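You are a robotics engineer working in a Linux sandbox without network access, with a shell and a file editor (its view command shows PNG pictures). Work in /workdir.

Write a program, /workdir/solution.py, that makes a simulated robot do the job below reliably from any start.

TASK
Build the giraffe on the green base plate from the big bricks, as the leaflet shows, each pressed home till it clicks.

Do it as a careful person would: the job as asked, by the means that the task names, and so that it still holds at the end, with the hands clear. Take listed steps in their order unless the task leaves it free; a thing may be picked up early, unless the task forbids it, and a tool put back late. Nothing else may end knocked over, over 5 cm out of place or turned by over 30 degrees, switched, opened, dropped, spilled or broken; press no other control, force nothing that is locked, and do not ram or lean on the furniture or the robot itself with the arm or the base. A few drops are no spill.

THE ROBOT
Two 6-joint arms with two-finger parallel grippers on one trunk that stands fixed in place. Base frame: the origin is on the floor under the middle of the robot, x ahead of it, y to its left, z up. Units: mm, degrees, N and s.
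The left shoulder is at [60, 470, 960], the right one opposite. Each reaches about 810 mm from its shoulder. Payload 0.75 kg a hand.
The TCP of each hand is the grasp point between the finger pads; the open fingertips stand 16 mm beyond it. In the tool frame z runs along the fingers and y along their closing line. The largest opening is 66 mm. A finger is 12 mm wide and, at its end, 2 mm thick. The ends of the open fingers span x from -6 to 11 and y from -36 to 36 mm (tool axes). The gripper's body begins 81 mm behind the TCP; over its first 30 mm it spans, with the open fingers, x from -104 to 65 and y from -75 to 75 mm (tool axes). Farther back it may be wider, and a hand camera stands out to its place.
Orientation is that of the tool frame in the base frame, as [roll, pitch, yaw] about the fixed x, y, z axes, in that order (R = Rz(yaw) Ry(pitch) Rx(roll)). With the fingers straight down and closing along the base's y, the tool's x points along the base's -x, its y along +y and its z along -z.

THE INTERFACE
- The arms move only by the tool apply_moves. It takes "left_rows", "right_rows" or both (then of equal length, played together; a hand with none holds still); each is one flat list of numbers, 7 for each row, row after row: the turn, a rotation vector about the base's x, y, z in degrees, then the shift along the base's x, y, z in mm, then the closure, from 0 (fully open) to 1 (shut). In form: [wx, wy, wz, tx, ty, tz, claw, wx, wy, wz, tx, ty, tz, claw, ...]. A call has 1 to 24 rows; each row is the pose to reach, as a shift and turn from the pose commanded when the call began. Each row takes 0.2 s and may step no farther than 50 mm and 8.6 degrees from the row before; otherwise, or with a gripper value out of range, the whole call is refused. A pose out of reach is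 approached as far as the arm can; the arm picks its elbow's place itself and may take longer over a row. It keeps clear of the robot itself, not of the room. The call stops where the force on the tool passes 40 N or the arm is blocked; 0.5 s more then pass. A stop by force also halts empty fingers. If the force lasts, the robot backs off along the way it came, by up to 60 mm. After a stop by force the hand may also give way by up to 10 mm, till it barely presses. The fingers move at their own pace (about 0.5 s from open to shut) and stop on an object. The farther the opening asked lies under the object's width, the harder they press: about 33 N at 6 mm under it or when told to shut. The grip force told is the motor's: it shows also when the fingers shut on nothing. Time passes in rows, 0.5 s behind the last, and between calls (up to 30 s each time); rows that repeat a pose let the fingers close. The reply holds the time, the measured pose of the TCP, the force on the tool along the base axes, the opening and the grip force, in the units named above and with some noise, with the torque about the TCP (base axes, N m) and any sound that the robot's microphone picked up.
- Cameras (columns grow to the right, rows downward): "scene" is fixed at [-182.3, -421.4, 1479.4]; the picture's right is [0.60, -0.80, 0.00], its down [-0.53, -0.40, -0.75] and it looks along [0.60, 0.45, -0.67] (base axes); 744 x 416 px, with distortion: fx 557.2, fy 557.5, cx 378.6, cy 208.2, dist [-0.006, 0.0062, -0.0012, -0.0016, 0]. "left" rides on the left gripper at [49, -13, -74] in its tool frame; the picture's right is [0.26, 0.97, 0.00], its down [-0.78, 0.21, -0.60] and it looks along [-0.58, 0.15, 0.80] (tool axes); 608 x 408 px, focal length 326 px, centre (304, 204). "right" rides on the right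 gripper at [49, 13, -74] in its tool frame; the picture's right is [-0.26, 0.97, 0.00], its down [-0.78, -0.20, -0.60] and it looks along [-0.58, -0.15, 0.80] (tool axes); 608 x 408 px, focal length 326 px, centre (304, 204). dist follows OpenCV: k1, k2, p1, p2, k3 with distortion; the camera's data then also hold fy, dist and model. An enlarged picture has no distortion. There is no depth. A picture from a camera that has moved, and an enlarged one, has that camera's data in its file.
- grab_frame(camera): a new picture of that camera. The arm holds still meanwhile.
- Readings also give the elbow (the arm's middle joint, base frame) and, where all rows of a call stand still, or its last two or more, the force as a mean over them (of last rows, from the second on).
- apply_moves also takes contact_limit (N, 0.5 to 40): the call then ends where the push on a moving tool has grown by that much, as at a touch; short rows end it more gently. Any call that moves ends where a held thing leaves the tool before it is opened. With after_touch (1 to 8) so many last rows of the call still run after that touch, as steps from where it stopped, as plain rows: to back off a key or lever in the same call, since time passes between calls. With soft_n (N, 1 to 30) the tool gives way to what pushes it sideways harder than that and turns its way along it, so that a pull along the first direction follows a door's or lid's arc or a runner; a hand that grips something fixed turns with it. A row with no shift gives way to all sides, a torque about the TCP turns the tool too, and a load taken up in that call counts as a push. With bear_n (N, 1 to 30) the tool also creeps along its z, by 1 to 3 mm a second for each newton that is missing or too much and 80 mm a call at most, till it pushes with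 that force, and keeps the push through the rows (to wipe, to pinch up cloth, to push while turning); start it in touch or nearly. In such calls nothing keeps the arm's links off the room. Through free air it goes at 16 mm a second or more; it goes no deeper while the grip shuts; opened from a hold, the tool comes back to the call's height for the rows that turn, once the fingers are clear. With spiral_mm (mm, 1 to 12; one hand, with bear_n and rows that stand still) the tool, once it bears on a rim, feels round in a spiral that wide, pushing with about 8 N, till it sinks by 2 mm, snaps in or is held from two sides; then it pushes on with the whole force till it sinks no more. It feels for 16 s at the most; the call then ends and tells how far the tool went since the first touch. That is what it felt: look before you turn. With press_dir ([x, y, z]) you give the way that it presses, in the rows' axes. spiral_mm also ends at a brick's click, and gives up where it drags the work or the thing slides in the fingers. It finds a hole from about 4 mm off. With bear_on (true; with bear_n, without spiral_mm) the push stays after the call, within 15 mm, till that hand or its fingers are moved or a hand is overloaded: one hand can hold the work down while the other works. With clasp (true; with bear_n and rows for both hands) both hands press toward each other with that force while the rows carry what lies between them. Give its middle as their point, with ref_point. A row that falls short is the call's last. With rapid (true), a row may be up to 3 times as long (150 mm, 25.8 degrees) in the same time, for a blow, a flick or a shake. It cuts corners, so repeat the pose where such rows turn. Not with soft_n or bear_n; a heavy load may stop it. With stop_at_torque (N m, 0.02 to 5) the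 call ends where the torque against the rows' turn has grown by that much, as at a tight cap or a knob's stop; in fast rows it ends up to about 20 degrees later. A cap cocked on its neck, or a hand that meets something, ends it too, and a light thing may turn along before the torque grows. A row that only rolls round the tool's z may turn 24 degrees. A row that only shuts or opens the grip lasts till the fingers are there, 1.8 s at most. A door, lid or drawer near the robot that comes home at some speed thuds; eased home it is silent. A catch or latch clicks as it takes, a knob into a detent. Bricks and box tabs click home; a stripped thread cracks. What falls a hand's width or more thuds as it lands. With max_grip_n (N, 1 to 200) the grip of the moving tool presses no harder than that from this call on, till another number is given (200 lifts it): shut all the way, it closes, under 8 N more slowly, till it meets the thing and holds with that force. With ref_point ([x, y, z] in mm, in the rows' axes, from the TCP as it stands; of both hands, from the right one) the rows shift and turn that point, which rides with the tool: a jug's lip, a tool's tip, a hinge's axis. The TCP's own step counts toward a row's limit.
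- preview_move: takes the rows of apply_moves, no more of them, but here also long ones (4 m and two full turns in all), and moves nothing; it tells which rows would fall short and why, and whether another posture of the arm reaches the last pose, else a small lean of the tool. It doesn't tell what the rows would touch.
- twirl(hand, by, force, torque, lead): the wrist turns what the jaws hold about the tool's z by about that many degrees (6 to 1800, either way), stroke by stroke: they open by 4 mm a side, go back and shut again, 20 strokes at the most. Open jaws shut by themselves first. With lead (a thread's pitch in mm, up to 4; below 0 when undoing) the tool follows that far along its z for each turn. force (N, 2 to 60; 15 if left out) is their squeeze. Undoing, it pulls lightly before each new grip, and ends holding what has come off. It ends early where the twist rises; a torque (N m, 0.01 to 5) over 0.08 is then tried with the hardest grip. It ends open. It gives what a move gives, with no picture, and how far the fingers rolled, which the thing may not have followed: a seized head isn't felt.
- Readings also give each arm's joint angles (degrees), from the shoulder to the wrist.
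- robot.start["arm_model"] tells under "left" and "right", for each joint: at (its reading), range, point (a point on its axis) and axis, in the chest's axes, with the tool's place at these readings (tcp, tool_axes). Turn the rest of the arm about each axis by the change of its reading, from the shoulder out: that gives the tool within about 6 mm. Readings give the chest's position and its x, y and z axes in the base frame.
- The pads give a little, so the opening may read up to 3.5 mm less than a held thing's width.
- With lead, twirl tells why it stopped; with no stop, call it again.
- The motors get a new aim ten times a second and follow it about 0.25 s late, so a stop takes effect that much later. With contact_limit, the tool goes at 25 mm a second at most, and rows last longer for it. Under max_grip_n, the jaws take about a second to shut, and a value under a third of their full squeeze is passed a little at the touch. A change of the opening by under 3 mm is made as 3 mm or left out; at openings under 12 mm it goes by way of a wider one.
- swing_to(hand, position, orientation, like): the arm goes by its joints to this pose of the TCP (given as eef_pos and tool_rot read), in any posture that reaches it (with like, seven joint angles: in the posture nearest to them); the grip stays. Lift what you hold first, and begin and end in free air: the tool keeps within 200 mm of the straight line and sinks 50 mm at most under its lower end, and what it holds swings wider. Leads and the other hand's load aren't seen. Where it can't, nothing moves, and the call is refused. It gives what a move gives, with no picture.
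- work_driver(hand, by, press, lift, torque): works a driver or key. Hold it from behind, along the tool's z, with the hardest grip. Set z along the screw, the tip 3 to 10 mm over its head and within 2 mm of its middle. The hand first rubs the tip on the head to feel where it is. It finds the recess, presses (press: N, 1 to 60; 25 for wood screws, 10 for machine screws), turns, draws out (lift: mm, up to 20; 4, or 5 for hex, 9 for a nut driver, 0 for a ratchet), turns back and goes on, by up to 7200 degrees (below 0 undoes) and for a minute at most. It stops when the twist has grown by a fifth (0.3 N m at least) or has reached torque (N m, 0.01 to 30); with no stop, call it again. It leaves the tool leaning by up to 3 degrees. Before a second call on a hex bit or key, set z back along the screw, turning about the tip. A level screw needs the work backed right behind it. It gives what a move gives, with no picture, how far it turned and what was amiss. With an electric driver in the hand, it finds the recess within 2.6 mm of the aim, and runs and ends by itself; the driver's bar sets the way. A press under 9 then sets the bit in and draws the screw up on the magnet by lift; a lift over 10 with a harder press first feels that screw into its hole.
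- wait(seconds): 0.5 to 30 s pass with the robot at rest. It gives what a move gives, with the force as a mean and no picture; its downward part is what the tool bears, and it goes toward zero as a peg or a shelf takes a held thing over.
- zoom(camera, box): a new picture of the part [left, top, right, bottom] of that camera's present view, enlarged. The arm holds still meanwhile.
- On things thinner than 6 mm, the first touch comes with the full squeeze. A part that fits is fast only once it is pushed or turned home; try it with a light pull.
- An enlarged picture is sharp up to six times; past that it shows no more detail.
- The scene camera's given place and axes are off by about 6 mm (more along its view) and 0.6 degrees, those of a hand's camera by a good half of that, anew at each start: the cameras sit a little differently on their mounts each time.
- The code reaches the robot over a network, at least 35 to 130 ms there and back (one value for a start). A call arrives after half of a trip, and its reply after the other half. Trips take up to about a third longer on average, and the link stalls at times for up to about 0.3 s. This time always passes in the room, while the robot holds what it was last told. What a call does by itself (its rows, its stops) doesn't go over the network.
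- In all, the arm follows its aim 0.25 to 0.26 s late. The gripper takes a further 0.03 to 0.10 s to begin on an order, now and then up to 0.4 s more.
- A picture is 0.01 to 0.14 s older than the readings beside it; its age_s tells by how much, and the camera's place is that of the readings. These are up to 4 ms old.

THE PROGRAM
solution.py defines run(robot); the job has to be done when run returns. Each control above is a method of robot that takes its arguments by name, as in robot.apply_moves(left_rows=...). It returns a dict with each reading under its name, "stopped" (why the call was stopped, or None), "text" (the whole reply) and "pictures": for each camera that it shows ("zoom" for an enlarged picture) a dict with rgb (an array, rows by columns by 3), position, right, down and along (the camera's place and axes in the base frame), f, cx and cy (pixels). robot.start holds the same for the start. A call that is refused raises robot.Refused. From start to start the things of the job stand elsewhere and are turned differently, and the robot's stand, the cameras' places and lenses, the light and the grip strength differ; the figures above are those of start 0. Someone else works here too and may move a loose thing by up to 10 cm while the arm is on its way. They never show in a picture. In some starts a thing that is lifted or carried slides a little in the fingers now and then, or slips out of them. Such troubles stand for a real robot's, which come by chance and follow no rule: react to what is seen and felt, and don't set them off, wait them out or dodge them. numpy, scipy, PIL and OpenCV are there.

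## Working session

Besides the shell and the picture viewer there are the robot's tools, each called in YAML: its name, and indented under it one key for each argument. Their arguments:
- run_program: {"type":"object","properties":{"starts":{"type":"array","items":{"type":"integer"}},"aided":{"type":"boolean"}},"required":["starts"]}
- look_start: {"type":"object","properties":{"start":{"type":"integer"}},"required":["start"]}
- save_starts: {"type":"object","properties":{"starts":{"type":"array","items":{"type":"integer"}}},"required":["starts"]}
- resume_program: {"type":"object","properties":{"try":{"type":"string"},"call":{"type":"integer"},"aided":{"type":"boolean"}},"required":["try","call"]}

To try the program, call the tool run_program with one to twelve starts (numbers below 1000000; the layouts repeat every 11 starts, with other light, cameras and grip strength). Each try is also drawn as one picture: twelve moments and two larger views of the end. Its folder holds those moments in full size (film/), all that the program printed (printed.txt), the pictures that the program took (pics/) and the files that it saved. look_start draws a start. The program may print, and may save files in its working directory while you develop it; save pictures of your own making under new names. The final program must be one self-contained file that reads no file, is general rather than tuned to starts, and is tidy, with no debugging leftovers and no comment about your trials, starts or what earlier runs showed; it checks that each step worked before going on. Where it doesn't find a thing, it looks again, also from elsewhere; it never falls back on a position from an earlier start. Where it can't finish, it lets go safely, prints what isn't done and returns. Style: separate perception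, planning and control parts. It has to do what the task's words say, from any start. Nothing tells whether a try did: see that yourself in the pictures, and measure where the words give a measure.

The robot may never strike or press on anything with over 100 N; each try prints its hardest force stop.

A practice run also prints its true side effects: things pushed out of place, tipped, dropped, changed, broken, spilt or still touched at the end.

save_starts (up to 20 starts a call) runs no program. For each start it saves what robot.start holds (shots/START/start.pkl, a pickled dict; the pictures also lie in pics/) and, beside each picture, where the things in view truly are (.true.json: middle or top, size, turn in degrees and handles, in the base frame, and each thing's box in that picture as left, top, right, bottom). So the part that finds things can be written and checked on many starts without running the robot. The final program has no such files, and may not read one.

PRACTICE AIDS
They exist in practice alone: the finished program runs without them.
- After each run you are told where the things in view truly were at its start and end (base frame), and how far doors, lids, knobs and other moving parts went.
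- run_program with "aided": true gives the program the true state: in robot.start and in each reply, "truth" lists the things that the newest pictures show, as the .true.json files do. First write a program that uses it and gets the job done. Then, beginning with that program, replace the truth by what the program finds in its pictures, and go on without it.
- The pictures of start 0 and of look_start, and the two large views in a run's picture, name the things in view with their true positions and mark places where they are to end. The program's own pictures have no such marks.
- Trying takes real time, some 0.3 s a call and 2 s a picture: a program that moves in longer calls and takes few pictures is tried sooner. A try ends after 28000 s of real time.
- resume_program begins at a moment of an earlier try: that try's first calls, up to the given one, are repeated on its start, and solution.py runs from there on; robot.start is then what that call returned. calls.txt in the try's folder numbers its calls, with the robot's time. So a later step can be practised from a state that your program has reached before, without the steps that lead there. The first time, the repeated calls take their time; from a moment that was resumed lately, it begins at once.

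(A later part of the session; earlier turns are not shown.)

run_program:
  starts: [33,34,35,36,37,38,39,40,41,42,43]
  aided: true

```text
start 33: the program ran to its end; ended at 651 s after 490 calls; force stops 0; side effects: none; picture: runs/024_start33/film.png
truly, at the start (base frame, mm): green base plate middle [291.0, 4.0, 735.0], turned 171.0 degrees; brown two-by-two brick middle [409.0, 267.0, 742.0], turned -54.0 degrees; brown two-by-two brick middle [429.0, -48.0, 742.0], turned -115.0 degrees; yellow two-by-two brick middle [512.0, -45.0, 742.0], turned 98.0 degrees; yellow two-by-two brick middle [293.0, 111.0, 742.0], turned -122.0 degrees; yellow two-by-six brick middle [506.0, 256.0, 742.0], turned 76.0 degrees; orange two-by-two sloped brick middle [286.0, -103.0, 742.0], turned -68.0 degrees; orange two-by-two brick middle [411.0, 152.0, 742.0], turned -65.0 degrees; yellow two-by-two brick middle [491.0, -198.0, 742.0], turned 54.0 degrees; orange two-by-two brick middle [312.0, -170.0, 742.0], turned 69.0 degrees; yellow two-by-three brick middle [419.0, 31.0, 742.0], turned -167.0 degrees; brown two-by-two building plate middle [253.0, 265.0, 735.0], turned 81.0 degrees; electric cross screwdriver middle [368.0, 389.0, 889.0], turned 0.0 degrees; way bar (green end pushed in: it drives in; red: o middle [368.0, 384.0, 838.0], slid to 5.0 (shut -5.0, open 5.0); cross screwdriver middle [451.0, 390.0, 831.0], turned 0.0 degrees; electric cross screwdriver shaft middle [368.0, 390.0, 785.0], turned to -0.0 degrees (shut 0.0, open 360.0)
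truly, at the end (base frame, mm): green base plate middle [293.0, 6.0, 735.0], turned 172.0 degrees; brown two-by-two brick middle [325.0, 2.0, 748.0], turned -9.0 degrees; brown two-by-two brick middle [262.0, 11.0, 748.0], turned -99.0 degrees; yellow two-by-two brick middle [325.0, 2.0, 825.0], turned 172.0 degrees; yellow two-by-two brick middle [262.0, 11.0, 767.0], turned 171.0 degrees; yellow two-by-six brick middle [294.0, 6.0, 787.0], turned 171.0 degrees; orange two-by-two sloped brick middle [262.0, 11.0, 806.0], turned 171.0 degrees; orange two-by-two brick middle [325.0, 2.0, 844.0], turned 172.0 degrees; yellow two-by-two brick middle [325.0, 2.0, 767.0], turned -9.0 degrees; orange two-by-two brick middle [325.0, 2.0, 806.0], turned -9.0 degrees; yellow two-by-three brick middle [333.0, 0.0, 863.0], turned -8.0 degrees; brown two-by-two building plate middle [325.0, 1.0, 876.0], turned 82.0 degrees; electric cross screwdriver middle [368.0, 389.0, 889.0], turned 0.0 degrees; way bar (green end pushed in: it drives in; red: o middle [368.0, 384.0, 838.0], slid to 5.0 (shut -5.0, open 5.0); cross screwdriver middle [451.0, 390.0, 831.0], turned 0.0 degrees; electric cross screwdriver shaft middle [368.0, 390.0, 785.0], turned to -0.0 degrees (shut 0.0, open 360.0)
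truly, parts that move: way bar (green end pushed in: it drives in; red: o slides from -5 (shut) to 5 (open) mm: 5 at the start, 5 to 5 on the way, 5 at the end; electric cross screwdriver shaft turns from 0 (shut) to 360 (open) degrees: -0 at the start, -0 to -0 on the way, -0 at the end
INJECT drop brown 2x2 brick at [400. 222. 792.] of 54 304
Step 1: held thing left the tool.
INJECT drop yellow 2x3 brick at [419.  38. 838.] of 52 224
Step 10: held thing left the tool.
The giraffe is built.

start 34: the program ran to its end; ended at 767 s after 554 calls; force stops 0; side effects: none; picture: runs/024_start34/film.png
truly, at the start (base frame, mm): green base plate middle [294.0, 68.0, 735.0], turned 32.0 degrees; brown two-by-two brick middle [479.0, 140.0, 742.0], turned -58.0 degrees; brown two-by-two brick middle [344.0, -156.0, 742.0], turned -91.0 degrees; yellow two-by-two brick middle [463.0, -109.0, 742.0], turned 77.0 degrees; yellow two-by-two brick middle [402.0, 213.0, 742.0], turned -99.0 degrees; yellow two-by-six brick middle [461.0, 239.0, 742.0], turned 84.0 degrees; orange two-by-two sloped brick middle [440.0, 8.0, 742.0], turned -69.0 degrees; orange two-by-two brick middle [413.0, 138.0, 742.0], turned -101.0 degrees; yellow two-by-two brick middle [494.0, -204.0, 742.0], turned 111.0 degrees; orange two-by-two brick middle [525.0, -120.0, 742.0], turned 76.0 degrees; yellow two-by-three brick middle [525.0, -38.0, 742.0], turned 108.0 degrees; brown two-by-two building plate middle [398.0, 277.0, 735.0], turned 55.0 degrees; electric cross screwdriver middle [368.0, 389.0, 889.0], turned 0.0 degrees; way bar (green end pushed in: it drives in; red: o middle [368.0, 384.0, 838.0], slid to 5.0 (shut -5.0, open 5.0); cross screwdriver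 middle [451.0, 390.0, 831.0], turned 0.0 degrees; electric cross screwdriver shaft middle [368.0, 390.0, 785.0], turned to -0.0 degrees (shut 0.0, open 360.0)
truly, at the end (base frame, mm): green base plate middle [285.0, 77.0, 735.0], turned 33.0 degrees; brown two-by-two brick middle [259.0, 59.0, 748.0], turned 123.0 degrees; yellow two-by-two brick middle [259.0, 59.0, 767.0], turned 33.0 degrees; yellow two-by-six brick middle [285.0, 77.0, 787.0], turned -147.0 degrees; orange two-by-two sloped brick middle [259.0, 59.0, 806.0], turned -147.0 degrees; orange two-by-two brick middle [312.0, 94.0, 806.0], turned -57.0 degrees; yellow two-by-two brick middle [312.0, 94.0, 825.0], turned 33.0 degrees; orange two-by-two brick middle [312.0, 94.0, 844.0], turned 33.0 degrees; yellow two-by-three brick middle [319.0, 99.0, 863.0], turned -147.0 degrees; brown two-by-two building plate middle [312.0, 94.0, 876.0], turned -147.0 degrees; electric cross screwdriver middle [368.0, 389.0, 889.0], turned 0.0 degrees; way bar (green end pushed in: it drives in; red: o middle [368.0, 384.0, 838.0], slid to 5.0 (shut -5.0, open 5.0); cross screwdriver middle [451.0, 390.0, 831.0], turned 0.0 degrees; tool block middle [410.0, 390.0, 765.0], turned 0.0 degrees; flower badge middle [260.0, 485.0, 736.0], turned -90.0 degrees; fittings block middle [420.0, 485.0, 742.0], turned -90.0 degrees
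truly, parts that move: way bar (green end pushed in: it drives in; red: o slides from -5 (shut) to 5 (open) mm: 5 at the start, 5 to 5 on the way, 5 at the end; electric cross screwdriver shaft turns from 0 (shut) to 360 (open) degrees: -0 at the start, -0 to -0 on the way, -0 at the end
INJECT drop orange sloped brick at [302.  38. 847.] of 168 202
Step 6: held thing left the tool.
INJECT drop orange sloped brick at [389.  -8. 808.] of 16 158
Step 6: held thing left the tool.
The giraffe is built.

start 35: the program ran to its end; ended at 754 s after 566 calls; force stops 0; side effects: none; picture: runs/024_start35/film.png
truly, at the start (base frame, mm): green base plate middle [406.0, 101.0, 735.0], turned 126.0 degrees; brown two-by-two brick middle [453.0, 344.0, 742.0], turned -89.0 degrees; brown two-by-two brick middle [387.0, -23.0, 742.0], turned -51.0 degrees; yellow two-by-two brick middle [556.0, -47.0, 742.0], turned 111.0 degrees; yellow two-by-two brick middle [563.0, 134.0, 742.0], turned -88.0 degrees; yellow two-by-six brick middle [547.0, 280.0, 742.0], turned 118.0 degrees; orange two-by-two sloped brick middle [408.0, -85.0, 742.0], turned -82.0 degrees; orange two-by-two brick middle [366.0, 246.0, 742.0], turned -70.0 degrees; yellow two-by-two brick middle [572.0, -114.0, 742.0], turned 66.0 degrees; orange two-by-two brick middle [424.0, -138.0, 742.0], turned 75.0 degrees; yellow two-by-three brick middle [533.0, 17.0, 742.0], turned 45.0 degrees; brown two-by-two building plate middle [459.0, 242.0, 735.0], turned 119.0 degrees; electric cross screwdriver middle [418.0, 439.0, 889.0], turned 0.0 degrees; way bar (green end pushed in: it drives in; red: o middle [418.0, 434.0, 838.0], slid to 5.0 (shut -5.0, open 5.0); cross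 screwdriver middle [501.0, 440.0, 831.0], turned 0.0 degrees; electric cross screwdriver shaft middle [418.0, 440.0, 785.0], turned to -0.0 degrees (shut 0.0, open 360.0)
truly, at the end (base frame, mm): green base plate middle [403.0, 106.0, 735.0], turned 127.0 degrees; brown two-by-two brick middle [384.0, 132.0, 748.0], turned -53.0 degrees; brown two-by-two brick middle [422.0, 80.0, 748.0], turned -143.0 degrees; yellow two-by-two brick middle [422.0, 80.0, 767.0], turned 37.0 degrees; yellow two-by-two brick middle [384.0, 132.0, 767.0], turned -143.0 degrees; yellow two-by-six brick middle [403.0, 106.0, 787.0], turned 127.0 degrees; orange two-by-two sloped brick middle [384.0, 132.0, 806.0], turned 127.0 degrees; orange two-by-two brick middle [422.0, 80.0, 806.0], turned 37.0 degrees; yellow two-by-two brick middle [422.0, 80.0, 825.0], turned 36.0 degrees; orange two-by-two brick middle [422.0, 80.0, 844.0], turned 37.0 degrees; yellow two-by-three brick middle [426.0, 74.0, 863.0], turned -54.0 degrees; brown two-by-two building plate middle [422.0, 80.0, 876.0], turned 36.0 degrees; electric cross screwdriver middle [418.0, 439.0, 889.0], turned 0.0 degrees; way bar (green end pushed in: it drives in; red: o middle [418.0, 434.0, 838.0], slid to 5.0 (shut -5.0, open 5.0); cross screwdriver middle [501.0, 440.0, 831.0], turned 0.0 degrees; electric cross screwdriver shaft middle [418.0, 440.0, 785.0], turned to -0.0 degrees (shut 0.0, open 360.0)
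truly, parts that move: way bar (green end pushed in: it drives in; red: o slides from -5 (shut) to 5 (open) mm: 5 at the start, 5 to 5 on the way, 5 at the end; electric cross screwdriver shaft turns from 0 (shut) to 360 (open) degrees: -0 at the start, -0 to -0 on the way, -0 at the end
INJECT drop yellow 2x2 brick at [543. 161. 798.] of 42 50
Step 3: held thing left the tool.
INJECT drop orange 2x2 brick at [373. 246. 871.] of 72 282
Step 7: held thing left the tool.
The giraffe is built.

start 36: the program ran to its end; ended at 454 s after 364 calls; force stops 0; side effects: none; picture: runs/024_start36/film.png
truly, at the start (base frame, mm): green base plate middle [423.0, 33.0, 735.0], turned 77.0 degrees; brown two-by-two brick middle [466.0, 295.0, 742.0], turned -69.0 degrees; brown two-by-two brick middle [317.0, -20.0, 742.0], turned -89.0 degrees; yellow two-by-two brick middle [557.0, -89.0, 742.0], turned 98.0 degrees; yellow two-by-two brick middle [548.0, 129.0, 742.0], turned -88.0 degrees; yellow two-by-six brick middle [536.0, 244.0, 742.0], turned 79.0 degrees; orange two-by-two sloped brick middle [324.0, -85.0, 742.0], turned -90.0 degrees; orange two-by-two brick middle [399.0, 150.0, 742.0], turned -110.0 degrees; yellow two-by-two brick middle [585.0, -147.0, 742.0], turned 119.0 degrees; orange two-by-two brick middle [484.0, -185.0, 742.0], turned 111.0 degrees; yellow two-by-three brick middle [551.0, 42.0, 742.0], turned -82.0 degrees; brown two-by-two building plate middle [474.0, 213.0, 735.0], turned 120.0 degrees; electric cross screwdriver middle [418.0, 389.0, 889.0], turned 0.0 degrees; way bar (green end pushed in: it drives in; red: o middle [418.0, 384.0, 838.0], slid to 5.0 (shut -5.0, open 5.0); cross screwdriver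 middle [501.0, 390.0, 831.0], turned 0.0 degrees; electric cross screwdriver shaft middle [418.0, 390.0, 785.0], turned to -0.0 degrees (shut 0.0, open 360.0)
truly, at the end (base frame, mm): green base plate middle [415.0, 43.0, 735.0], turned 77.0 degrees; brown two-by-two brick middle [408.0, 12.0, 748.0], turned -13.0 degrees; brown two-by-two brick middle [368.0, 19.0, 752.0], turned 139.0 degrees; yellow two-by-two brick middle [557.0, -89.0, 742.0], turned 98.0 degrees; yellow two-by-two brick middle [548.0, 129.0, 742.0], turned -88.0 degrees; yellow two-by-six brick middle [536.0, 244.0, 742.0], turned 79.0 degrees; orange two-by-two sloped brick middle [317.0, -86.0, 742.0], turned -86.0 degrees; orange two-by-two brick middle [399.0, 150.0, 742.0], turned -110.0 degrees; yellow two-by-two brick middle [585.0, -147.0, 742.0], turned 119.0 degrees; orange two-by-two brick middle [484.0, -185.0, 742.0], turned 111.0 degrees; yellow two-by-three brick middle [551.0, 42.0, 742.0], turned -82.0 degrees; brown two-by-two building plate middle [474.0, 213.0, 735.0], turned 120.0 degrees; electric cross screwdriver middle [418.0, 389.0, 889.0], turned 0.0 degrees; way bar (green end pushed in: it drives in; red: o middle [418.0, 384.0, 838.0], slid to 5.0 (shut -5.0, open 5.0); cross screwdriver middle [501.0, 390.0, 831.0], turned 0.0 degrees; electric cross screwdriver shaft middle [418.0, 390.0, 785.0], turned to -0.0 degrees (shut 0.0, open 360.0)
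truly, parts that move: way bar (green end pushed in: it drives in; red: o slides from -5 (shut) to 5 (open) mm: 5 at the start, 5 to 5 on the way, 5 at the end; electric cross screwdriver shaft turns from 0 (shut) to 360 (open) degrees: -0 at the start, -0 to -0 on the way, -0 at the end
Step 1: the base plate is not where it was.
INJECT drop brown 2x2 brick at [362. -71. 956.] of 24 210
Step 1: held thing left the tool.
INJECT drop brown 2x2 brick at [372.  16. 806.] of 73 170
Step 2: held thing left the tool.
Not finished: the brown 2x2 brick is out of reach. Still to be put on: brown 2x2 brick, yellow 2x2 brick, yellow 2x2 brick, yellow 2x6 brick, orange sloped brick, orange 2x2 brick, yellow 2x2 brick, orange 2x2 brick, yellow 2x3 brick, brown 2x2 plate.

start 37: the program ran to its end; ended at 680 s after 501 calls; force stops 0; side effects: none; picture: runs/024_start37/film.png
truly, at the start (base frame, mm): green base plate middle [440.0, 115.0, 735.0], turned -80.0 degrees; brown two-by-two brick middle [513.0, 343.0, 742.0], turned -114.0 degrees; brown two-by-two brick middle [318.0, 51.0, 742.0], turned -109.0 degrees; yellow two-by-two brick middle [546.0, -9.0, 742.0], turned 79.0 degrees; yellow two-by-two brick middle [376.0, 232.0, 742.0], turned -72.0 degrees; yellow two-by-six brick middle [562.0, 235.0, 742.0], turned 103.0 degrees; orange two-by-two sloped brick middle [446.0, -46.0, 742.0], turned -72.0 degrees; orange two-by-two brick middle [490.0, 219.0, 742.0], turned -99.0 degrees; yellow two-by-two brick middle [509.0, -107.0, 742.0], turned 83.0 degrees; orange two-by-two brick middle [558.0, 57.0, 742.0], turned 109.0 degrees; yellow two-by-three brick middle [287.0, 151.0, 742.0], turned 4.0 degrees; brown two-by-two building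 plate middle [288.0, 290.0, 735.0], turned 103.0 degrees; electric cross screwdriver middle [418.0, 489.0, 889.0], turned 0.0 degrees; cross screwdriver middle [501.0, 490.0, 831.0], turned 0.0 degrees; electric cross screwdriver shaft middle [417.0, 490.0, 785.0], turned to -0.0 degrees (shut 0.0, open 360.0); tool block middle [460.0, 490.0, 765.0], turned 0.0 degrees
truly, at the end (base frame, mm): green base plate middle [437.0, 123.0, 735.0], turned -80.0 degrees; brown two-by-two brick middle [431.0, 155.0, 748.0], turned -79.0 degrees; brown two-by-two brick middle [443.0, 92.0, 748.0], turned 100.0 degrees; yellow two-by-two brick middle [443.0, 92.0, 825.0], turned 10.0 degrees; yellow two-by-two brick middle [431.0, 155.0, 767.0], turned -170.0 degrees; yellow two-by-six brick middle [437.0, 123.0, 787.0], turned 100.0 degrees; orange two-by-two sloped brick middle [431.0, 155.0, 806.0], turned 101.0 degrees; orange two-by-two brick middle [443.0, 92.0, 806.0], turned 100.0 degrees; yellow two-by-two brick middle [443.0, 92.0, 767.0], turned 100.0 degrees; orange two-by-two brick middle [443.0, 92.0, 844.0], turned 11.0 degrees; yellow two-by-three brick middle [444.0, 84.0, 863.0], turned -80.0 degrees; brown two-by-two building plate middle [443.0, 92.0, 876.0], turned 10.0 degrees; electric cross screwdriver middle [418.0, 489.0, 889.0], turned 0.0 degrees; cross screwdriver middle [501.0, 490.0, 831.0], turned 0.0 degrees
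truly, parts that move: electric cross screwdriver shaft turns from 0 (shut) to 360 (open) degrees: -0 at the start, -0 to -0 on the way, -0 at the end; way bar (green end pushed in: it drives in; red: o slides from -5 (shut) to 5 (open) mm: 5 at the start, 5 to 5 on the way, 5 at the end
INJECT drop yellow 2x6 brick at [539. 220. 814.] of 47 193
Step 5: held thing left the tool.
INJECT drop orange sloped brick at [392.  32. 841.] of 82 205
Step 6: held thing left the tool.
The giraffe is built.

start 38: the program ran to its end; ended at 1349 s after 1066 calls; force stops 0; side effects: none; picture: runs/024_start38/film.png
truly, at the start (base frame, mm): green base plate middle [520.0, -41.0, 735.0], turned -43.0 degrees; brown two-by-two brick middle [531.0, 232.0, 742.0], turned -52.0 degrees; brown two-by-two brick middle [385.0, -59.0, 742.0], turned -57.0 degrees; yellow two-by-two brick middle [560.0, -156.0, 742.0], turned 98.0 degrees; yellow two-by-two brick middle [498.0, 97.0, 742.0], turned -59.0 degrees; yellow two-by-six brick middle [576.0, 128.0, 742.0], turned 96.0 degrees; orange two-by-two sloped brick middle [502.0, -174.0, 742.0], turned -97.0 degrees; orange two-by-two brick middle [355.0, 7.0, 742.0], turned -53.0 degrees; yellow two-by-two brick middle [559.0, -248.0, 742.0], turned 87.0 degrees; orange two-by-two brick middle [444.0, -161.0, 742.0], turned 82.0 degrees; yellow two-by-three brick middle [360.0, -199.0, 742.0], turned 78.0 degrees; brown two-by-two building plate middle [435.0, 172.0, 735.0], turned 111.0 degrees; electric cross screwdriver middle [468.0, 339.0, 889.0], turned 0.0 degrees; way bar (green end pushed in: it drives in; red: o middle [468.0, 334.0, 838.0], slid to 5.0 (shut -5.0, open 5.0); electric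 cross screwdriver shaft middle [468.0, 340.0, 785.0], turned to -0.0 degrees (shut 0.0, open 360.0); cross screwdriver middle [551.0, 340.0, 831.0], turned 0.0 degrees
truly, at the end (base frame, mm): green base plate middle [445.0, -42.0, 735.0], turned -50.0 degrees; brown two-by-two brick middle [466.0, -67.0, 748.0], turned 130.0 degrees; brown two-by-two brick middle [425.0, -17.0, 748.0], turned -50.0 degrees; yellow two-by-two brick middle [466.0, -67.0, 767.0], turned 40.0 degrees; yellow two-by-two brick middle [466.0, -67.0, 825.0], turned 130.0 degrees; yellow two-by-six brick middle [445.0, -42.0, 786.0], turned -50.0 degrees; orange two-by-two sloped brick middle [425.0, -17.0, 806.0], turned 129.0 degrees; orange two-by-two brick middle [466.0, -67.0, 806.0], turned 130.0 degrees; yellow two-by-two brick middle [425.0, -17.0, 767.0], turned 40.0 degrees; orange two-by-two brick middle [466.0, -67.0, 844.0], turned -140.0 degrees; yellow two-by-three brick middle [471.0, -73.0, 863.0], turned -50.0 degrees; brown two-by-two building plate middle [466.0, -66.0, 876.0], turned -50.0 degrees; electric cross screwdriver middle [468.0, 339.0, 889.0], turned 0.0 degrees; cross screwdriver middle [551.0, 340.0, 831.0], turned 0.0 degrees
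truly, parts that move: way bar (green end pushed in: it drives in; red: o slides from -5 (shut) to 5 (open) mm: 5 at the start, 5 to 5 on the way, 5 at the end; electric cross screwdriver shaft turns from 0 (shut) to 360 (open) degrees: -0 at the start, -0 to -0 on the way, -0 at the end
INJECT drop yellow 2x2 brick at [ 536. -198.  794.] of 49 267
Step 3: held thing left the tool.
INJECT drop yellow 2x2 brick at [428. -18. 835.] of 180 326
Step 5: held thing left the tool.
Step 5: something lies on the part's place.
Step 11: the base plate is not where it was.
Step 11: a pose is out of reach.
Step 11: the base plate is not where it was.
The giraffe is built.

start 39: the program ran to its end; ended at 598 s after 751 calls; force stops 0; side effects: none; picture: runs/024_start39/film.png
truly, at the start (base frame, mm): green base plate middle [402.0, 198.0, 735.0], turned -175.0 degrees; brown two-by-two brick middle [319.0, 311.0, 742.0], turned -81.0 degrees; brown two-by-two brick middle [526.0, 53.0, 742.0], turned -84.0 degrees; yellow two-by-two brick middle [452.0, 108.0, 742.0], turned 83.0 degrees; yellow two-by-two brick middle [584.0, 195.0, 742.0], turned -89.0 degrees; yellow two-by-six brick middle [513.0, 249.0, 742.0], turned 82.0 degrees; orange two-by-two sloped brick middle [444.0, 20.0, 742.0], turned -126.0 degrees; orange two-by-two brick middle [291.0, 216.0, 742.0], turned -84.0 degrees; yellow two-by-two brick middle [389.0, -86.0, 742.0], turned 117.0 degrees; orange two-by-two brick middle [539.0, -33.0, 742.0], turned 73.0 degrees; yellow two-by-three brick middle [368.0, 112.0, 742.0], turned -2.0 degrees; brown two-by-two building plate middle [506.0, 359.0, 735.0], turned 98.0 degrees; electric cross screwdriver middle [418.0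, 489.0, 889.0], turned 0.0 degrees; way bar (green end pushed in: it drives in; red: o middle [418.0, 484.0, 838.0], slid to 5.0 (shut -5.0, open 5.0); cross screwdriver middle [501.0, 490.0, 831.0], turned 0.0 degrees; electric cross screwdriver shaft middle [417.0, 490.0, 785.0], turned to -0.0 degrees (shut 0.0, open 360.0)
truly, at the end (base frame, mm): green base plate middle [401.0, 198.0, 735.0], turned -175.0 degrees; brown two-by-two brick middle [370.0, 195.0, 748.0], turned 5.0 degrees; brown two-by-two brick middle [475.0, 43.0, 749.0], turned -87.0 degrees; yellow two-by-two brick middle [452.0, 108.0, 742.0], turned 83.0 degrees; yellow two-by-two brick middle [584.0, 195.0, 742.0], turned -89.0 degrees; yellow two-by-six brick middle [513.0, 249.0, 742.0], turned 82.0 degrees; orange two-by-two sloped brick middle [443.0, 19.0, 742.0], turned -127.0 degrees; orange two-by-two brick middle [291.0, 216.0, 742.0], turned -84.0 degrees; yellow two-by-two brick middle [389.0, -86.0, 742.0], turned 117.0 degrees; orange two-by-two brick middle [539.0, -33.0, 742.0], turned 73.0 degrees; yellow two-by-three brick middle [368.0, 112.0, 742.0], turned -2.0 degrees; brown two-by-two building plate middle [506.0, 359.0, 735.0], turned 98.0 degrees; electric cross screwdriver middle [418.0, 489.0, 889.0], turned 0.0 degrees; cross screwdriver middle [501.0, 490.0, 831.0], turned 0.0 degrees; tool block middle [460.0, 490.0, 765.0], turned 0.0 degrees
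truly, parts that move: way bar (green end pushed in: it drives in; red: o slides from -5 (shut) to 5 (open) mm: 5 at the start, 5 to 5 on the way, 5 at the end; electric cross screwdriver shaft turns from 0 (shut) to 360 (open) degrees: -0 at the start, -0 to -0 on the way, -0 at the end
INJECT drop brown 2x2 brick at [528.  47. 812.] of 20 200
Step 2: held thing left the tool.
Not finished: the brown 2x2 brick was not found. Still to be put on: brown 2x2 brick, yellow 2x2 brick, yellow 2x2 brick, yellow 2x6 brick, orange sloped brick, orange 2x2 brick, yellow 2x2 brick, orange 2x2 brick, yellow 2x3 brick, brown 2x2 plate.

start 40: the program ran to its end; ended at 776 s after 1041 calls; force stops 0; side effects: none; picture: runs/024_start40/film.png
truly, at the start (base frame, mm): green base plate middle [459.0, 70.0, 735.0], turned 60.0 degrees; brown two-by-two brick middle [461.0, 321.0, 742.0], turned -91.0 degrees; brown two-by-two brick middle [357.0, -83.0, 742.0], turned -88.0 degrees; yellow two-by-two brick middle [541.0, -52.0, 742.0], turned 89.0 degrees; yellow two-by-two brick middle [481.0, 222.0, 742.0], turned -110.0 degrees; yellow two-by-six brick middle [548.0, 250.0, 742.0], turned 88.0 degrees; orange two-by-two sloped brick middle [430.0, -62.0, 742.0], turned -120.0 degrees; orange two-by-two brick middle [303.0, 206.0, 742.0], turned -102.0 degrees; yellow two-by-two brick middle [536.0, -114.0, 742.0], turned 77.0 degrees; orange two-by-two brick middle [351.0, 6.0, 742.0], turned 108.0 degrees; yellow two-by-three brick middle [308.0, 130.0, 742.0], turned -28.0 degrees; brown two-by-two building plate middle [343.0, 310.0, 735.0], turned 83.0 degrees; electric cross screwdriver middle [418.0, 439.0, 889.0], turned 0.0 degrees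; way bar (green end pushed in: it drives in; red: o middle [418.0, 434.0, 838.0], slid to 5.0 (shut -5.0, open 5.0); cross screwdriver middle [501.0, 440.0, 831.0], turned 0.0 degrees; electric cross screwdriver shaft middle [418.0, 440.0, 785.0], turned to -0.0 degrees (shut 0.0, open 360.0)
truly, at the end (base frame, mm): green base plate middle [459.0, 70.0, 735.0], turned 60.0 degrees; brown two-by-two brick middle [460.0, 86.0, 752.0], turned -41.0 degrees; brown two-by-two brick middle [357.0, -83.0, 742.0], turned -88.0 degrees; yellow two-by-two brick middle [541.0, -52.0, 742.0], turned 89.0 degrees; yellow two-by-two brick middle [481.0, 222.0, 742.0], turned -110.0 degrees; yellow two-by-six brick middle [548.0, 250.0, 742.0], turned 88.0 degrees; orange two-by-two sloped brick middle [430.0, -62.0, 742.0], turned -120.0 degrees; orange two-by-two brick middle [303.0, 206.0, 742.0], turned -102.0 degrees; yellow two-by-two brick middle [536.0, -114.0, 742.0], turned 77.0 degrees; orange two-by-two brick middle [351.0, 6.0, 742.0], turned 108.0 degrees; yellow two-by-three brick middle [308.0, 130.0, 742.0], turned -28.0 degrees; brown two-by-two building plate middle [343.0, 310.0, 735.0], turned 83.0 degrees; electric cross screwdriver middle [418.0, 439.0, 889.0], turned 0.0 degrees; way bar (green end pushed in: it drives in; red: o middle [418.0, 434.0, 838.0], slid to 5.0 (shut -5.0, open 5.0); cross screwdriver middle [501.0, 440.0, 831.0], turned 0.0 degrees; electric cross screwdriver shaft middle [418.0, 440.0, 785.0], turned to -0.0 degrees (shut 0.0, open 360.0)
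truly, parts that move: way bar (green end pushed in: it drives in; red: o slides from -5 (shut) to 5 (open) mm: 5 at the start, 5 to 5 on the way, 5 at the end; electric cross screwdriver shaft turns from 0 (shut) to 360 (open) degrees: -0 at the start, -0 to -0 on the way, -0 at the end
INJECT drop brown 2x2 brick at [464.  86. 785.] of 228 279
Step 1: held thing left the tool.
Not finished: the brown 2x2 brick could not be put on. Still to be put on: brown 2x2 brick, brown 2x2 brick, yellow 2x2 brick, yellow 2x2 brick, yellow 2x6 brick, orange sloped brick, orange 2x2 brick, yellow 2x2 brick, orange 2x2 brick, yellow 2x3 brick, brown 2x2 plate.

start 41: the program ran to its end; ended at 708 s after 532 calls; force stops 0; side effects: none; picture: runs/024_start41/film.png
truly, at the start (base frame, mm): green base plate middle [450.0, 157.0, 735.0], turned -30.0 degrees; brown two-by-two brick middle [453.0, 394.0, 742.0], turned -88.0 degrees; brown two-by-two brick middle [371.0, 46.0, 742.0], turned -101.0 degrees; yellow two-by-two brick middle [622.0, 70.0, 742.0], turned 70.0 degrees; yellow two-by-two brick middle [452.0, 287.0, 742.0], turned -90.0 degrees; yellow two-by-six brick middle [538.0, 341.0, 742.0], turned 56.0 degrees; orange two-by-two sloped brick middle [579.0, 126.0, 742.0], turned -96.0 degrees; orange two-by-two brick middle [332.0, 268.0, 742.0], turned -66.0 degrees; yellow two-by-two brick middle [522.0, -58.0, 742.0], turned 72.0 degrees; orange two-by-two brick middle [458.0, -99.0, 742.0], turned 81.0 degrees; yellow two-by-three brick middle [641.0, -46.0, 742.0], turned 162.0 degrees; brown two-by-two building plate middle [376.0, 397.0, 735.0], turned 105.0 degrees; electric cross screwdriver middle [418.0, 489.0, 889.0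], turned 0.0 degrees; way bar (green end pushed in: it drives in; red: o middle [418.0, 484.0, 838.0], slid to 5.0 (shut -5.0, open 5.0); cross screwdriver middle [501.0, 490.0, 831.0], turned 0.0 degrees; electric cross screwdriver shaft middle [418.0, 490.0, 785.0], turned to -0.0 degrees (shut 0.0, open 360.0)
truly, at the end (base frame, mm): green base plate middle [439.0, 163.0, 735.0], turned -29.0 degrees; brown two-by-two brick middle [411.0, 179.0, 748.0], turned -29.0 degrees; brown two-by-two brick middle [467.0, 148.0, 748.0], turned -119.0 degrees; yellow two-by-two brick middle [467.0, 148.0, 767.0], turned 151.0 degrees; yellow two-by-two brick middle [411.0, 179.0, 767.0], turned -119.0 degrees; yellow two-by-six brick middle [439.0, 163.0, 787.0], turned -29.0 degrees; orange two-by-two sloped brick middle [411.0, 179.0, 806.0], turned 151.0 degrees; orange two-by-two brick middle [467.0, 148.0, 806.0], turned -119.0 degrees; yellow two-by-two brick middle [467.0, 148.0, 825.0], turned 61.0 degrees; orange two-by-two brick middle [467.0, 148.0, 844.0], turned -29.0 degrees; yellow two-by-three brick middle [474.0, 144.0, 863.0], turned 151.0 degrees; brown two-by-two building plate middle [467.0, 148.0, 876.0], turned 150.0 degrees; electric cross screwdriver middle [418.0, 489.0, 889.0], turned 0.0 degrees; way bar (green end pushed in: it drives in; red: o middle [418.0, 484.0, 838.0], slid to 5.0 (shut -5.0, open 5.0); cross screwdriver middle [501.0, 490.0, 831.0], turned 0.0 degrees; tool block middle [460.0, 490.0, 765.0], turned 0.0 degrees
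truly, parts that move: way bar (green end pushed in: it drives in; red: o slides from -5 (shut) to 5 (open) mm: 5 at the start, 5 to 5 on the way, 5 at the end; electric cross screwdriver shaft turns from 0 (shut) to 360 (open) degrees: -0 at the start, -0 to -0 on the way, -0 at the end
INJECT drop yellow 2x2 brick at [581. 173. 805.] of 135 211
Step 4: held thing left the tool.
INJECT drop yellow 2x6 brick at [479. 195. 814.] of 146 200
Step 5: held thing left the tool.
The giraffe is built.

start 42: the program ran to its end; ended at 756 s after 546 calls; force stops 0; side effects: none; picture: runs/024_start42/film.png
truly, at the start (base frame, mm): green base plate middle [457.0, 28.0, 735.0], turned -111.0 degrees; brown two-by-two brick middle [443.0, 253.0, 742.0], turned -58.0 degrees; brown two-by-two brick middle [324.0, -45.0, 742.0], turned -89.0 degrees; yellow two-by-two brick middle [485.0, -102.0, 742.0], turned 69.0 degrees; yellow two-by-two brick middle [330.0, 113.0, 742.0], turned -65.0 degrees; yellow two-by-six brick middle [539.0, 185.0, 742.0], turned 119.0 degrees; orange two-by-two sloped brick middle [433.0, -95.0, 742.0], turned -90.0 degrees; orange two-by-two brick middle [255.0, 103.0, 742.0], turned -73.0 degrees; yellow two-by-two brick middle [574.0, -54.0, 742.0], turned 59.0 degrees; orange two-by-two brick middle [391.0, -158.0, 742.0], turned 117.0 degrees; yellow two-by-three brick middle [562.0, -130.0, 742.0], turned 47.0 degrees; brown two-by-two building plate middle [362.0, 193.0, 735.0], turned 117.0 degrees; electric cross screwdriver middle [368.0, 389.0, 889.0], turned 0.0 degrees; way bar (green end pushed in: it drives in; red: o middle [368.0, 384.0, 838.0], slid to 5.0 (shut -5.0, open 5.0); cross screwdriver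 middle [451.0, 390.0, 831.0], turned 0.0 degrees; electric cross screwdriver shaft middle [367.0, 390.0, 785.0], turned to -0.0 degrees (shut 0.0, open 360.0)
truly, at the end (base frame, mm): green base plate middle [433.0, 56.0, 735.0], turned -111.0 degrees; brown two-by-two brick middle [445.0, 86.0, 748.0], turned -21.0 degrees; yellow two-by-two brick middle [445.0, 86.0, 767.0], turned 69.0 degrees; orange two-by-two sloped brick middle [422.0, 26.0, 806.0], turned -111.0 degrees; yellow two-by-three brick middle [447.0, 93.0, 863.0], turned 69.0 degrees; brown two-by-two building plate middle [445.0, 86.0, 876.0], turned -21.0 degrees; electric cross screwdriver middle [368.0, 389.0, 889.0], turned 0.0 degrees; way bar (green end pushed in: it drives in; red: o middle [368.0, 384.0, 838.0], slid to 5.0 (shut -5.0, open 5.0); cross screwdriver middle [451.0, 390.0, 831.0], turned 0.0 degrees; electric cross screwdriver shaft middle [367.0, 390.0, 785.0], turned to -0.0 degrees (shut 0.0, open 360.0); tool block middle [410.0, 390.0, 765.0], turned 0.0 degrees; pivot pin middle [445.0, 485.0, 754.0], turned -90.0 degrees; fittings block middle [420.0, 485.0, 742.0], turned -90.0 degrees; pivot pin middle [495.0, 485.0, 754.0], turned -90.0 degrees
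truly, parts that move: way bar (green end pushed in: it drives in; red: o slides from -5 (shut) to 5 (open) mm: 5 at the start, 5 to 5 on the way, 5 at the end; electric cross screwdriver shaft turns from 0 (shut) to 360 (open) degrees: -0 at the start, -0 to -0 on the way, -0 at the end
INJECT drop orange sloped brick at [406. -69. 795.] of 32 124
Step 6: held thing left the tool.
INJECT drop orange sloped brick at [339. -22. 800.] of 92 128
Step 6: held thing left the tool.
The giraffe is built.

start 43: the program ran to its end; ended at 823 s after 581 calls; force stops 0; side effects: none; picture: runs/024_start43/film.png
truly, at the start (base frame, mm): green base plate middle [440.0, 30.0, 735.0], turned 3.0 degrees; brown two-by-two brick middle [279.0, 177.0, 742.0], turned -59.0 degrees; brown two-by-two brick middle [294.0, -55.0, 742.0], turned -95.0 degrees; yellow two-by-two brick middle [511.0, -70.0, 742.0], turned 90.0 degrees; yellow two-by-two brick middle [439.0, 163.0, 742.0], turned -78.0 degrees; yellow two-by-six brick middle [530.0, 196.0, 742.0], turned 72.0 degrees; orange two-by-two sloped brick middle [422.0, -85.0, 742.0], turned -77.0 degrees; orange two-by-two brick middle [346.0, 166.0, 742.0], turned -70.0 degrees; yellow two-by-two brick middle [485.0, -195.0, 742.0], turned 80.0 degrees; orange two-by-two brick middle [346.0, -129.0, 742.0], turned 125.0 degrees; yellow two-by-three brick middle [283.0, -162.0, 742.0], turned 174.0 degrees; brown two-by-two building plate middle [413.0, 281.0, 735.0], turned 80.0 degrees; electric cross screwdriver middle [368.0, 389.0, 889.0], turned 0.0 degrees; way bar (green end pushed in: it drives in; red: o middle [368.0, 384.0, 838.0], slid to 5.0 (shut -5.0, open 5.0); cross screwdriver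 middle [451.0, 390.0, 831.0], turned 0.0 degrees; electric cross screwdriver shaft middle [368.0, 390.0, 785.0], turned to -0.0 degrees (shut 0.0, open 360.0)
truly, at the end (base frame, mm): green base plate middle [419.0, 47.0, 735.0], turned 4.0 degrees; brown two-by-two brick middle [387.0, 45.0, 748.0], turned -176.0 degrees; yellow two-by-two brick middle [451.0, 49.0, 825.0], turned -86.0 degrees; yellow two-by-two brick middle [387.0, 45.0, 767.0], turned -176.0 degrees; yellow two-by-six brick middle [419.0, 47.0, 787.0], turned -176.0 degrees; orange two-by-two sloped brick middle [387.0, 45.0, 806.0], turned -176.0 degrees; orange two-by-two brick middle [451.0, 49.0, 806.0], turned -86.0 degrees; orange two-by-two brick middle [451.0, 49.0, 844.0], turned 4.0 degrees; yellow two-by-three brick middle [459.0, 50.0, 863.0], turned -176.0 degrees; brown two-by-two building plate middle [451.0, 49.0, 876.0], turned -176.0 degrees; electric cross screwdriver middle [368.0, 389.0, 889.0], turned 0.0 degrees; way bar (green end pushed in: it drives in; red: o middle [368.0, 384.0, 838.0], slid to 5.0 (shut -5.0, open 5.0); cross screwdriver middle [451.0, 390.0, 831.0], turned 0.0 degrees; tool block middle [410.0, 390.0, 765.0], turned 0.0 degrees; pivot pin middle [445.0, 485.0, 754.0], turned -90.0 degrees; fittings block middle [420.0, 485.0, 742.0], turned -90.0 degrees
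truly, parts that move: way bar (green end pushed in: it drives in; red: o slides from -5 (shut) to 5 (open) mm: 5 at the start, 5 to 5 on the way, 5 at the end; electric cross screwdriver shaft turns from 0 (shut) to 360 (open) degrees: -0 at the start, -0 to -0 on the way, -0 at the end
INJECT drop brown 2x2 brick at [362.   8. 785.] of 87 134
Step 1: held thing left the tool.
INJECT drop yellow 2x2 brick at [487. -54. 791.] of 22 201
Step 8: held thing left the tool.
The giraffe is built.
Step 12: no way was found.
```

```bash
cd /workdir && tail -12 runs/024_start43/out.txt | cut -c1-170; echo ------36; grep -n "INJECT" runs/024_start36/out.txt; awk '/INJECT/{c++} c>=2' runs/024_start36/out.txt | grep -v "route\|offset?" | cut -c1-170 | head -70
```

```text
[573]    !! None ['heard: click']
[573]    push 10 [448.13  55.67 868.12] [-3.1, 4.5, 14.8] 11
[574]    push 15 [448.13  55.58 867.82] [1.3, -1.7, 21.4] 11
[578]   offset? 16 [0.5  0.6  0.64] 0.0
[578]   base 0.75 s 1.1 [419.53  49.15   4.73]
[578]   inspect 0.80 [ 0.05  0.01 -0.21] 0.27
[578] BUILT brown 2x2 plate 1
[578] PRINT The giraffe is built.
[578]   route left nan
[578] PRINT Step 12: no way was found.
[580]   route left 0.0
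[581] real time 890 cpu 49
------36
198:[134] PRINT INJECT drop brown 2x2 brick at [362. -71. 956.] of 24 210
404:[281] PRINT INJECT drop brown 2x2 brick at [372.  16. 806.] of 73 170
[281] PRINT INJECT drop brown 2x2 brick at [372.  16. 806.] of 73 170
[283] PRINT Step 2: held thing left the tool.
[286] SEARCH ['brown 2x2 brick'] left [370.24  19.76 833.89]
[289]   tracked orange 2x2 brick True 0.91 0.5 [400.43 149.07 -20.17] err [ 1.43 -0.93] -0.2
[290]   tracked yellow 2x2 brick True 0.92 0.6 [548.72 127.59   1.88] err [ 0.72 -1.41] -0.1
[291]   tracked yellow 2x3 brick True 0.91 0.4 [551.92  40.69  97.85] err [ 0.92 -1.31] -0.1
[292]   tracked green base plate False 0.74 0.4 [416.71  41.86  76.72] err [ 1.71 -1.14] -0.3
[293] examine green [418.  42.] [('se plate', 0.73, 0.97)]
[294] examine fallen brown 2x2 brick [374.  19. 738.] 16 1.15
[294]   entered brown 2x2 brick 0.4 [369.67  17.74 -40.99] err [ 1.67 -1.26] 0.0 FALLEN tilt 2 z 10
[294] PICK brown 2x2 brick left [369.67  17.74] cost 18 lean 0 FALLEN
[296]   tracked green base plate True 0.81 0.4 [416.85  41.84  76.76] err [ 1.85 -1.16] -0.2
[296] SEARCH ['brown 2x2 brick'] left [369.67  17.74 739.51]
[299]   tracked yellow 2x2 brick True 0.91 0.5 [548.81 127.51   1.88] err [ 0.81 -1.49] -0.1
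[300]   tracked yellow 2x3 brick True 0.91 0.4 [551.96  40.6   97.85] err [ 0.96 -1.4 ] -0.2
[301]   tracked green base plate False 0.73 0.4 [416.8   41.78  76.76] err [ 1.8  -1.22] -0.2
[302] examine green [419.  42.] [('se plate', 0.73, 0.97)]
[303] examine fallen brown 2x2 brick [374.  19. 738.] 16 1.14
[303]   entered brown 2x2 brick 0.4 [369.81  17.7  -41.03] err [ 1.81 -1.3 ] -0.0 FALLEN tilt 2 z 10
[303] PICK brown 2x2 brick right [369.81  17.7 ] cost 18 lean 0 FALLEN
[306] examine brown [371.  16.] [('x2 brick', 0.78, 0.07), ('x2 plate', 0.72, -2.86)]
[306] SEARCH ['brown 2x2 brick'] left [369.81  17.7  739.5 ]
[310]   tracked green base plate False 0.74 0.4 [416.8   41.78  76.76] err [ 1.8  -1.22] -0.2
[311]   tracked yellow 2x2 brick True 0.9 0.5 [548.84 127.48   1.89] err [ 0.84 -1.52] -0.1
[312]   tracked yellow 2x3 brick True 0.91 0.3 [551.97  40.58  97.85] err [ 0.97 -1.42] -0.1
[313] examine green [418.  42.] [('se plate', 0.72, 0.96)]
[314] examine fallen brown 2x2 brick [374.  19. 738.] 16 1.13
[314]   entered brown 2x2 brick 0.3 [369.72  17.24 -40.97] err [ 1.72 -1.76] 0.0 FALLEN tilt 2 z 11
[314] PICK brown 2x2 brick left [369.72  17.24] cost 28 lean 0 FALLEN
[317] examine brown [366.  20.] [('x2 brick', 0.8, 0.28), ('x2 plate', 0.76, -1.84)]
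[317] SEARCH ['brown 2x2 brick'] left [369.72  17.24 740.33]
[321]   tracked green base plate False 0.72 0.3 [416.81  41.77  76.76] err [ 1.81 -1.23] -0.2
[322]   tracked yellow 2x2 brick True 0.91 0.4 [548.85 127.47   1.88] err [ 0.85 -1.53] -0.1
[323]   tracked yellow 2x3 brick True 0.91 0.3 [551.98  40.55  97.85] err [ 0.98 -1.45] -0.1
[324] examine green [418.  42.] [('se plate', 0.73, 0.98)]
[325] examine fallen brown 2x2 brick [374.  19. 738.] 16 1.15
[325]   entered brown 2x2 brick 0.3 [369.54  17.37 -40.99] err [ 1.54 -1.63] 0.0 FALLEN tilt 2 z 11
[325] PICK brown 2x2 brick right [369.54  17.37] cost 27 lean 0 FALLEN
[329]   tracked green base plate True 0.83 0.6 [416.79  41.76  76.77] err [ 1.79 -1.24] -0.2
[329] SEARCH ['brown 2x2 brick'] left [369.54  17.37 740.25]
[334]   tracked yellow 2x2 brick True 0.91 0.4 [548.87 127.6    1.89] err [ 0.87 -1.4 ] -0.1
[335]   tracked yellow 2x3 brick True 0.91 0.2 [552.    40.67  97.86] err [ 1.   -1.33] -0.1
[336]   tracked green base plate False 0.73 0.2 [416.82  41.75  76.77] err [ 1.82 -1.25] -0.2
[337] examine green [418.  42.] [('se plate', 0.73, 0.95)]
[338] examine fallen brown 2x2 brick [374.  19. 738.] 16 1.08
[338] SEARCH ['brown 2x2 brick'] left [289.54  17.37 740.25]
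[341]   tracked orange sloped brick True 0.88 0.5 [318.66 -87.72  94.37] err [ 1.66 -1.72] 0.4
[342]   tracked orange 2x2 brick True 0.91 0.4 [400.5  149.07 -20.17] err [ 1.5  -0.93] -0.2
[343]   tracked green base plate True 0.78 0.4 [416.53  41.82  76.78] err [ 1.53 -1.18] -0.2
[344]   tracked yellow 2x2 brick True 0.9 0.5 [548.82 127.74   1.9 ] err [ 0.82 -1.26] -0.1
[345]   tracked yellow 2x3 brick True 0.9 0.4 [551.94  40.81  97.86] err [ 0.94 -1.19] -0.1
[346] examine fallen brown 2x2 brick [375.  20. 738.] 16 1.09
[346]   entered brown 2x2 brick 0.4 [370.42  17.5  -40.93] err [ 2.42 -1.5 ] 0.1 FALLEN tilt 2 z 10
[346] PICK brown 2x2 brick right [370.42  17.5 ] cost 50 lean 15 FALLEN
[349] examine brown [371.  17.] [('x2 brick', 0.8, 0.03), ('x2 plate', 0.72, -3.24)]
[349] SEARCH ['brown 2x2 brick'] left [370.42  17.5  739.42]
[353]   tracked green base plate False 0.72 0.4 [416.53  41.8   76.78] err [ 1.53 -1.2 ] -0.2
[354]   tracked yellow 2x2 brick True 0.91 0.5 [548.78 127.8    1.9 ] err [ 0.78 -1.2 ] -0.1
[355]   tracked yellow 2x3 brick True 0.92 0.2 [551.91  40.86  97.86] err [ 0.91 -1.14] -0.1
[356] examine green [418.  42.] [('se plate', 0.72, 0.96)]
[357] examine brown [378.  17.] [('x2 plate', 0.64, -1.66)]
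[358] examine fallen brown 2x2 brick [374.  19. 738.] 16 1.15
[358]   entered brown 2x2 brick 0.2 [369.56  17.66 -41.02] err [ 1.56 -1.34] -0.0 FALLEN tilt 2 z 11
[358] PICK brown 2x2 brick right [369.56  17.66] cost 44 lean 15 FALLEN
[362] examine brown [408.  20.] [('x2 brick', 0.79, 0.8), ('x2 plate', 0.45, -inf)]
[362]   entered brown 2x2 brick 2.5 [408.62  11.12 -14.11] err [ 0.62 -0.88] -1.1 
[362] examine brown [359.  31.] [('x2 brick', 0.16, -inf), ('x2 plate', 0.46, -inf)]
[362] PRINT Not finished: the brown 2x2 brick is out of reach. Still to be put on: brown 2x2 brick, yellow 2x2 brick, yellow 2x2 brick, yellow 2x6 brick, orange sloped br
[364] real time 527 cpu 83
```

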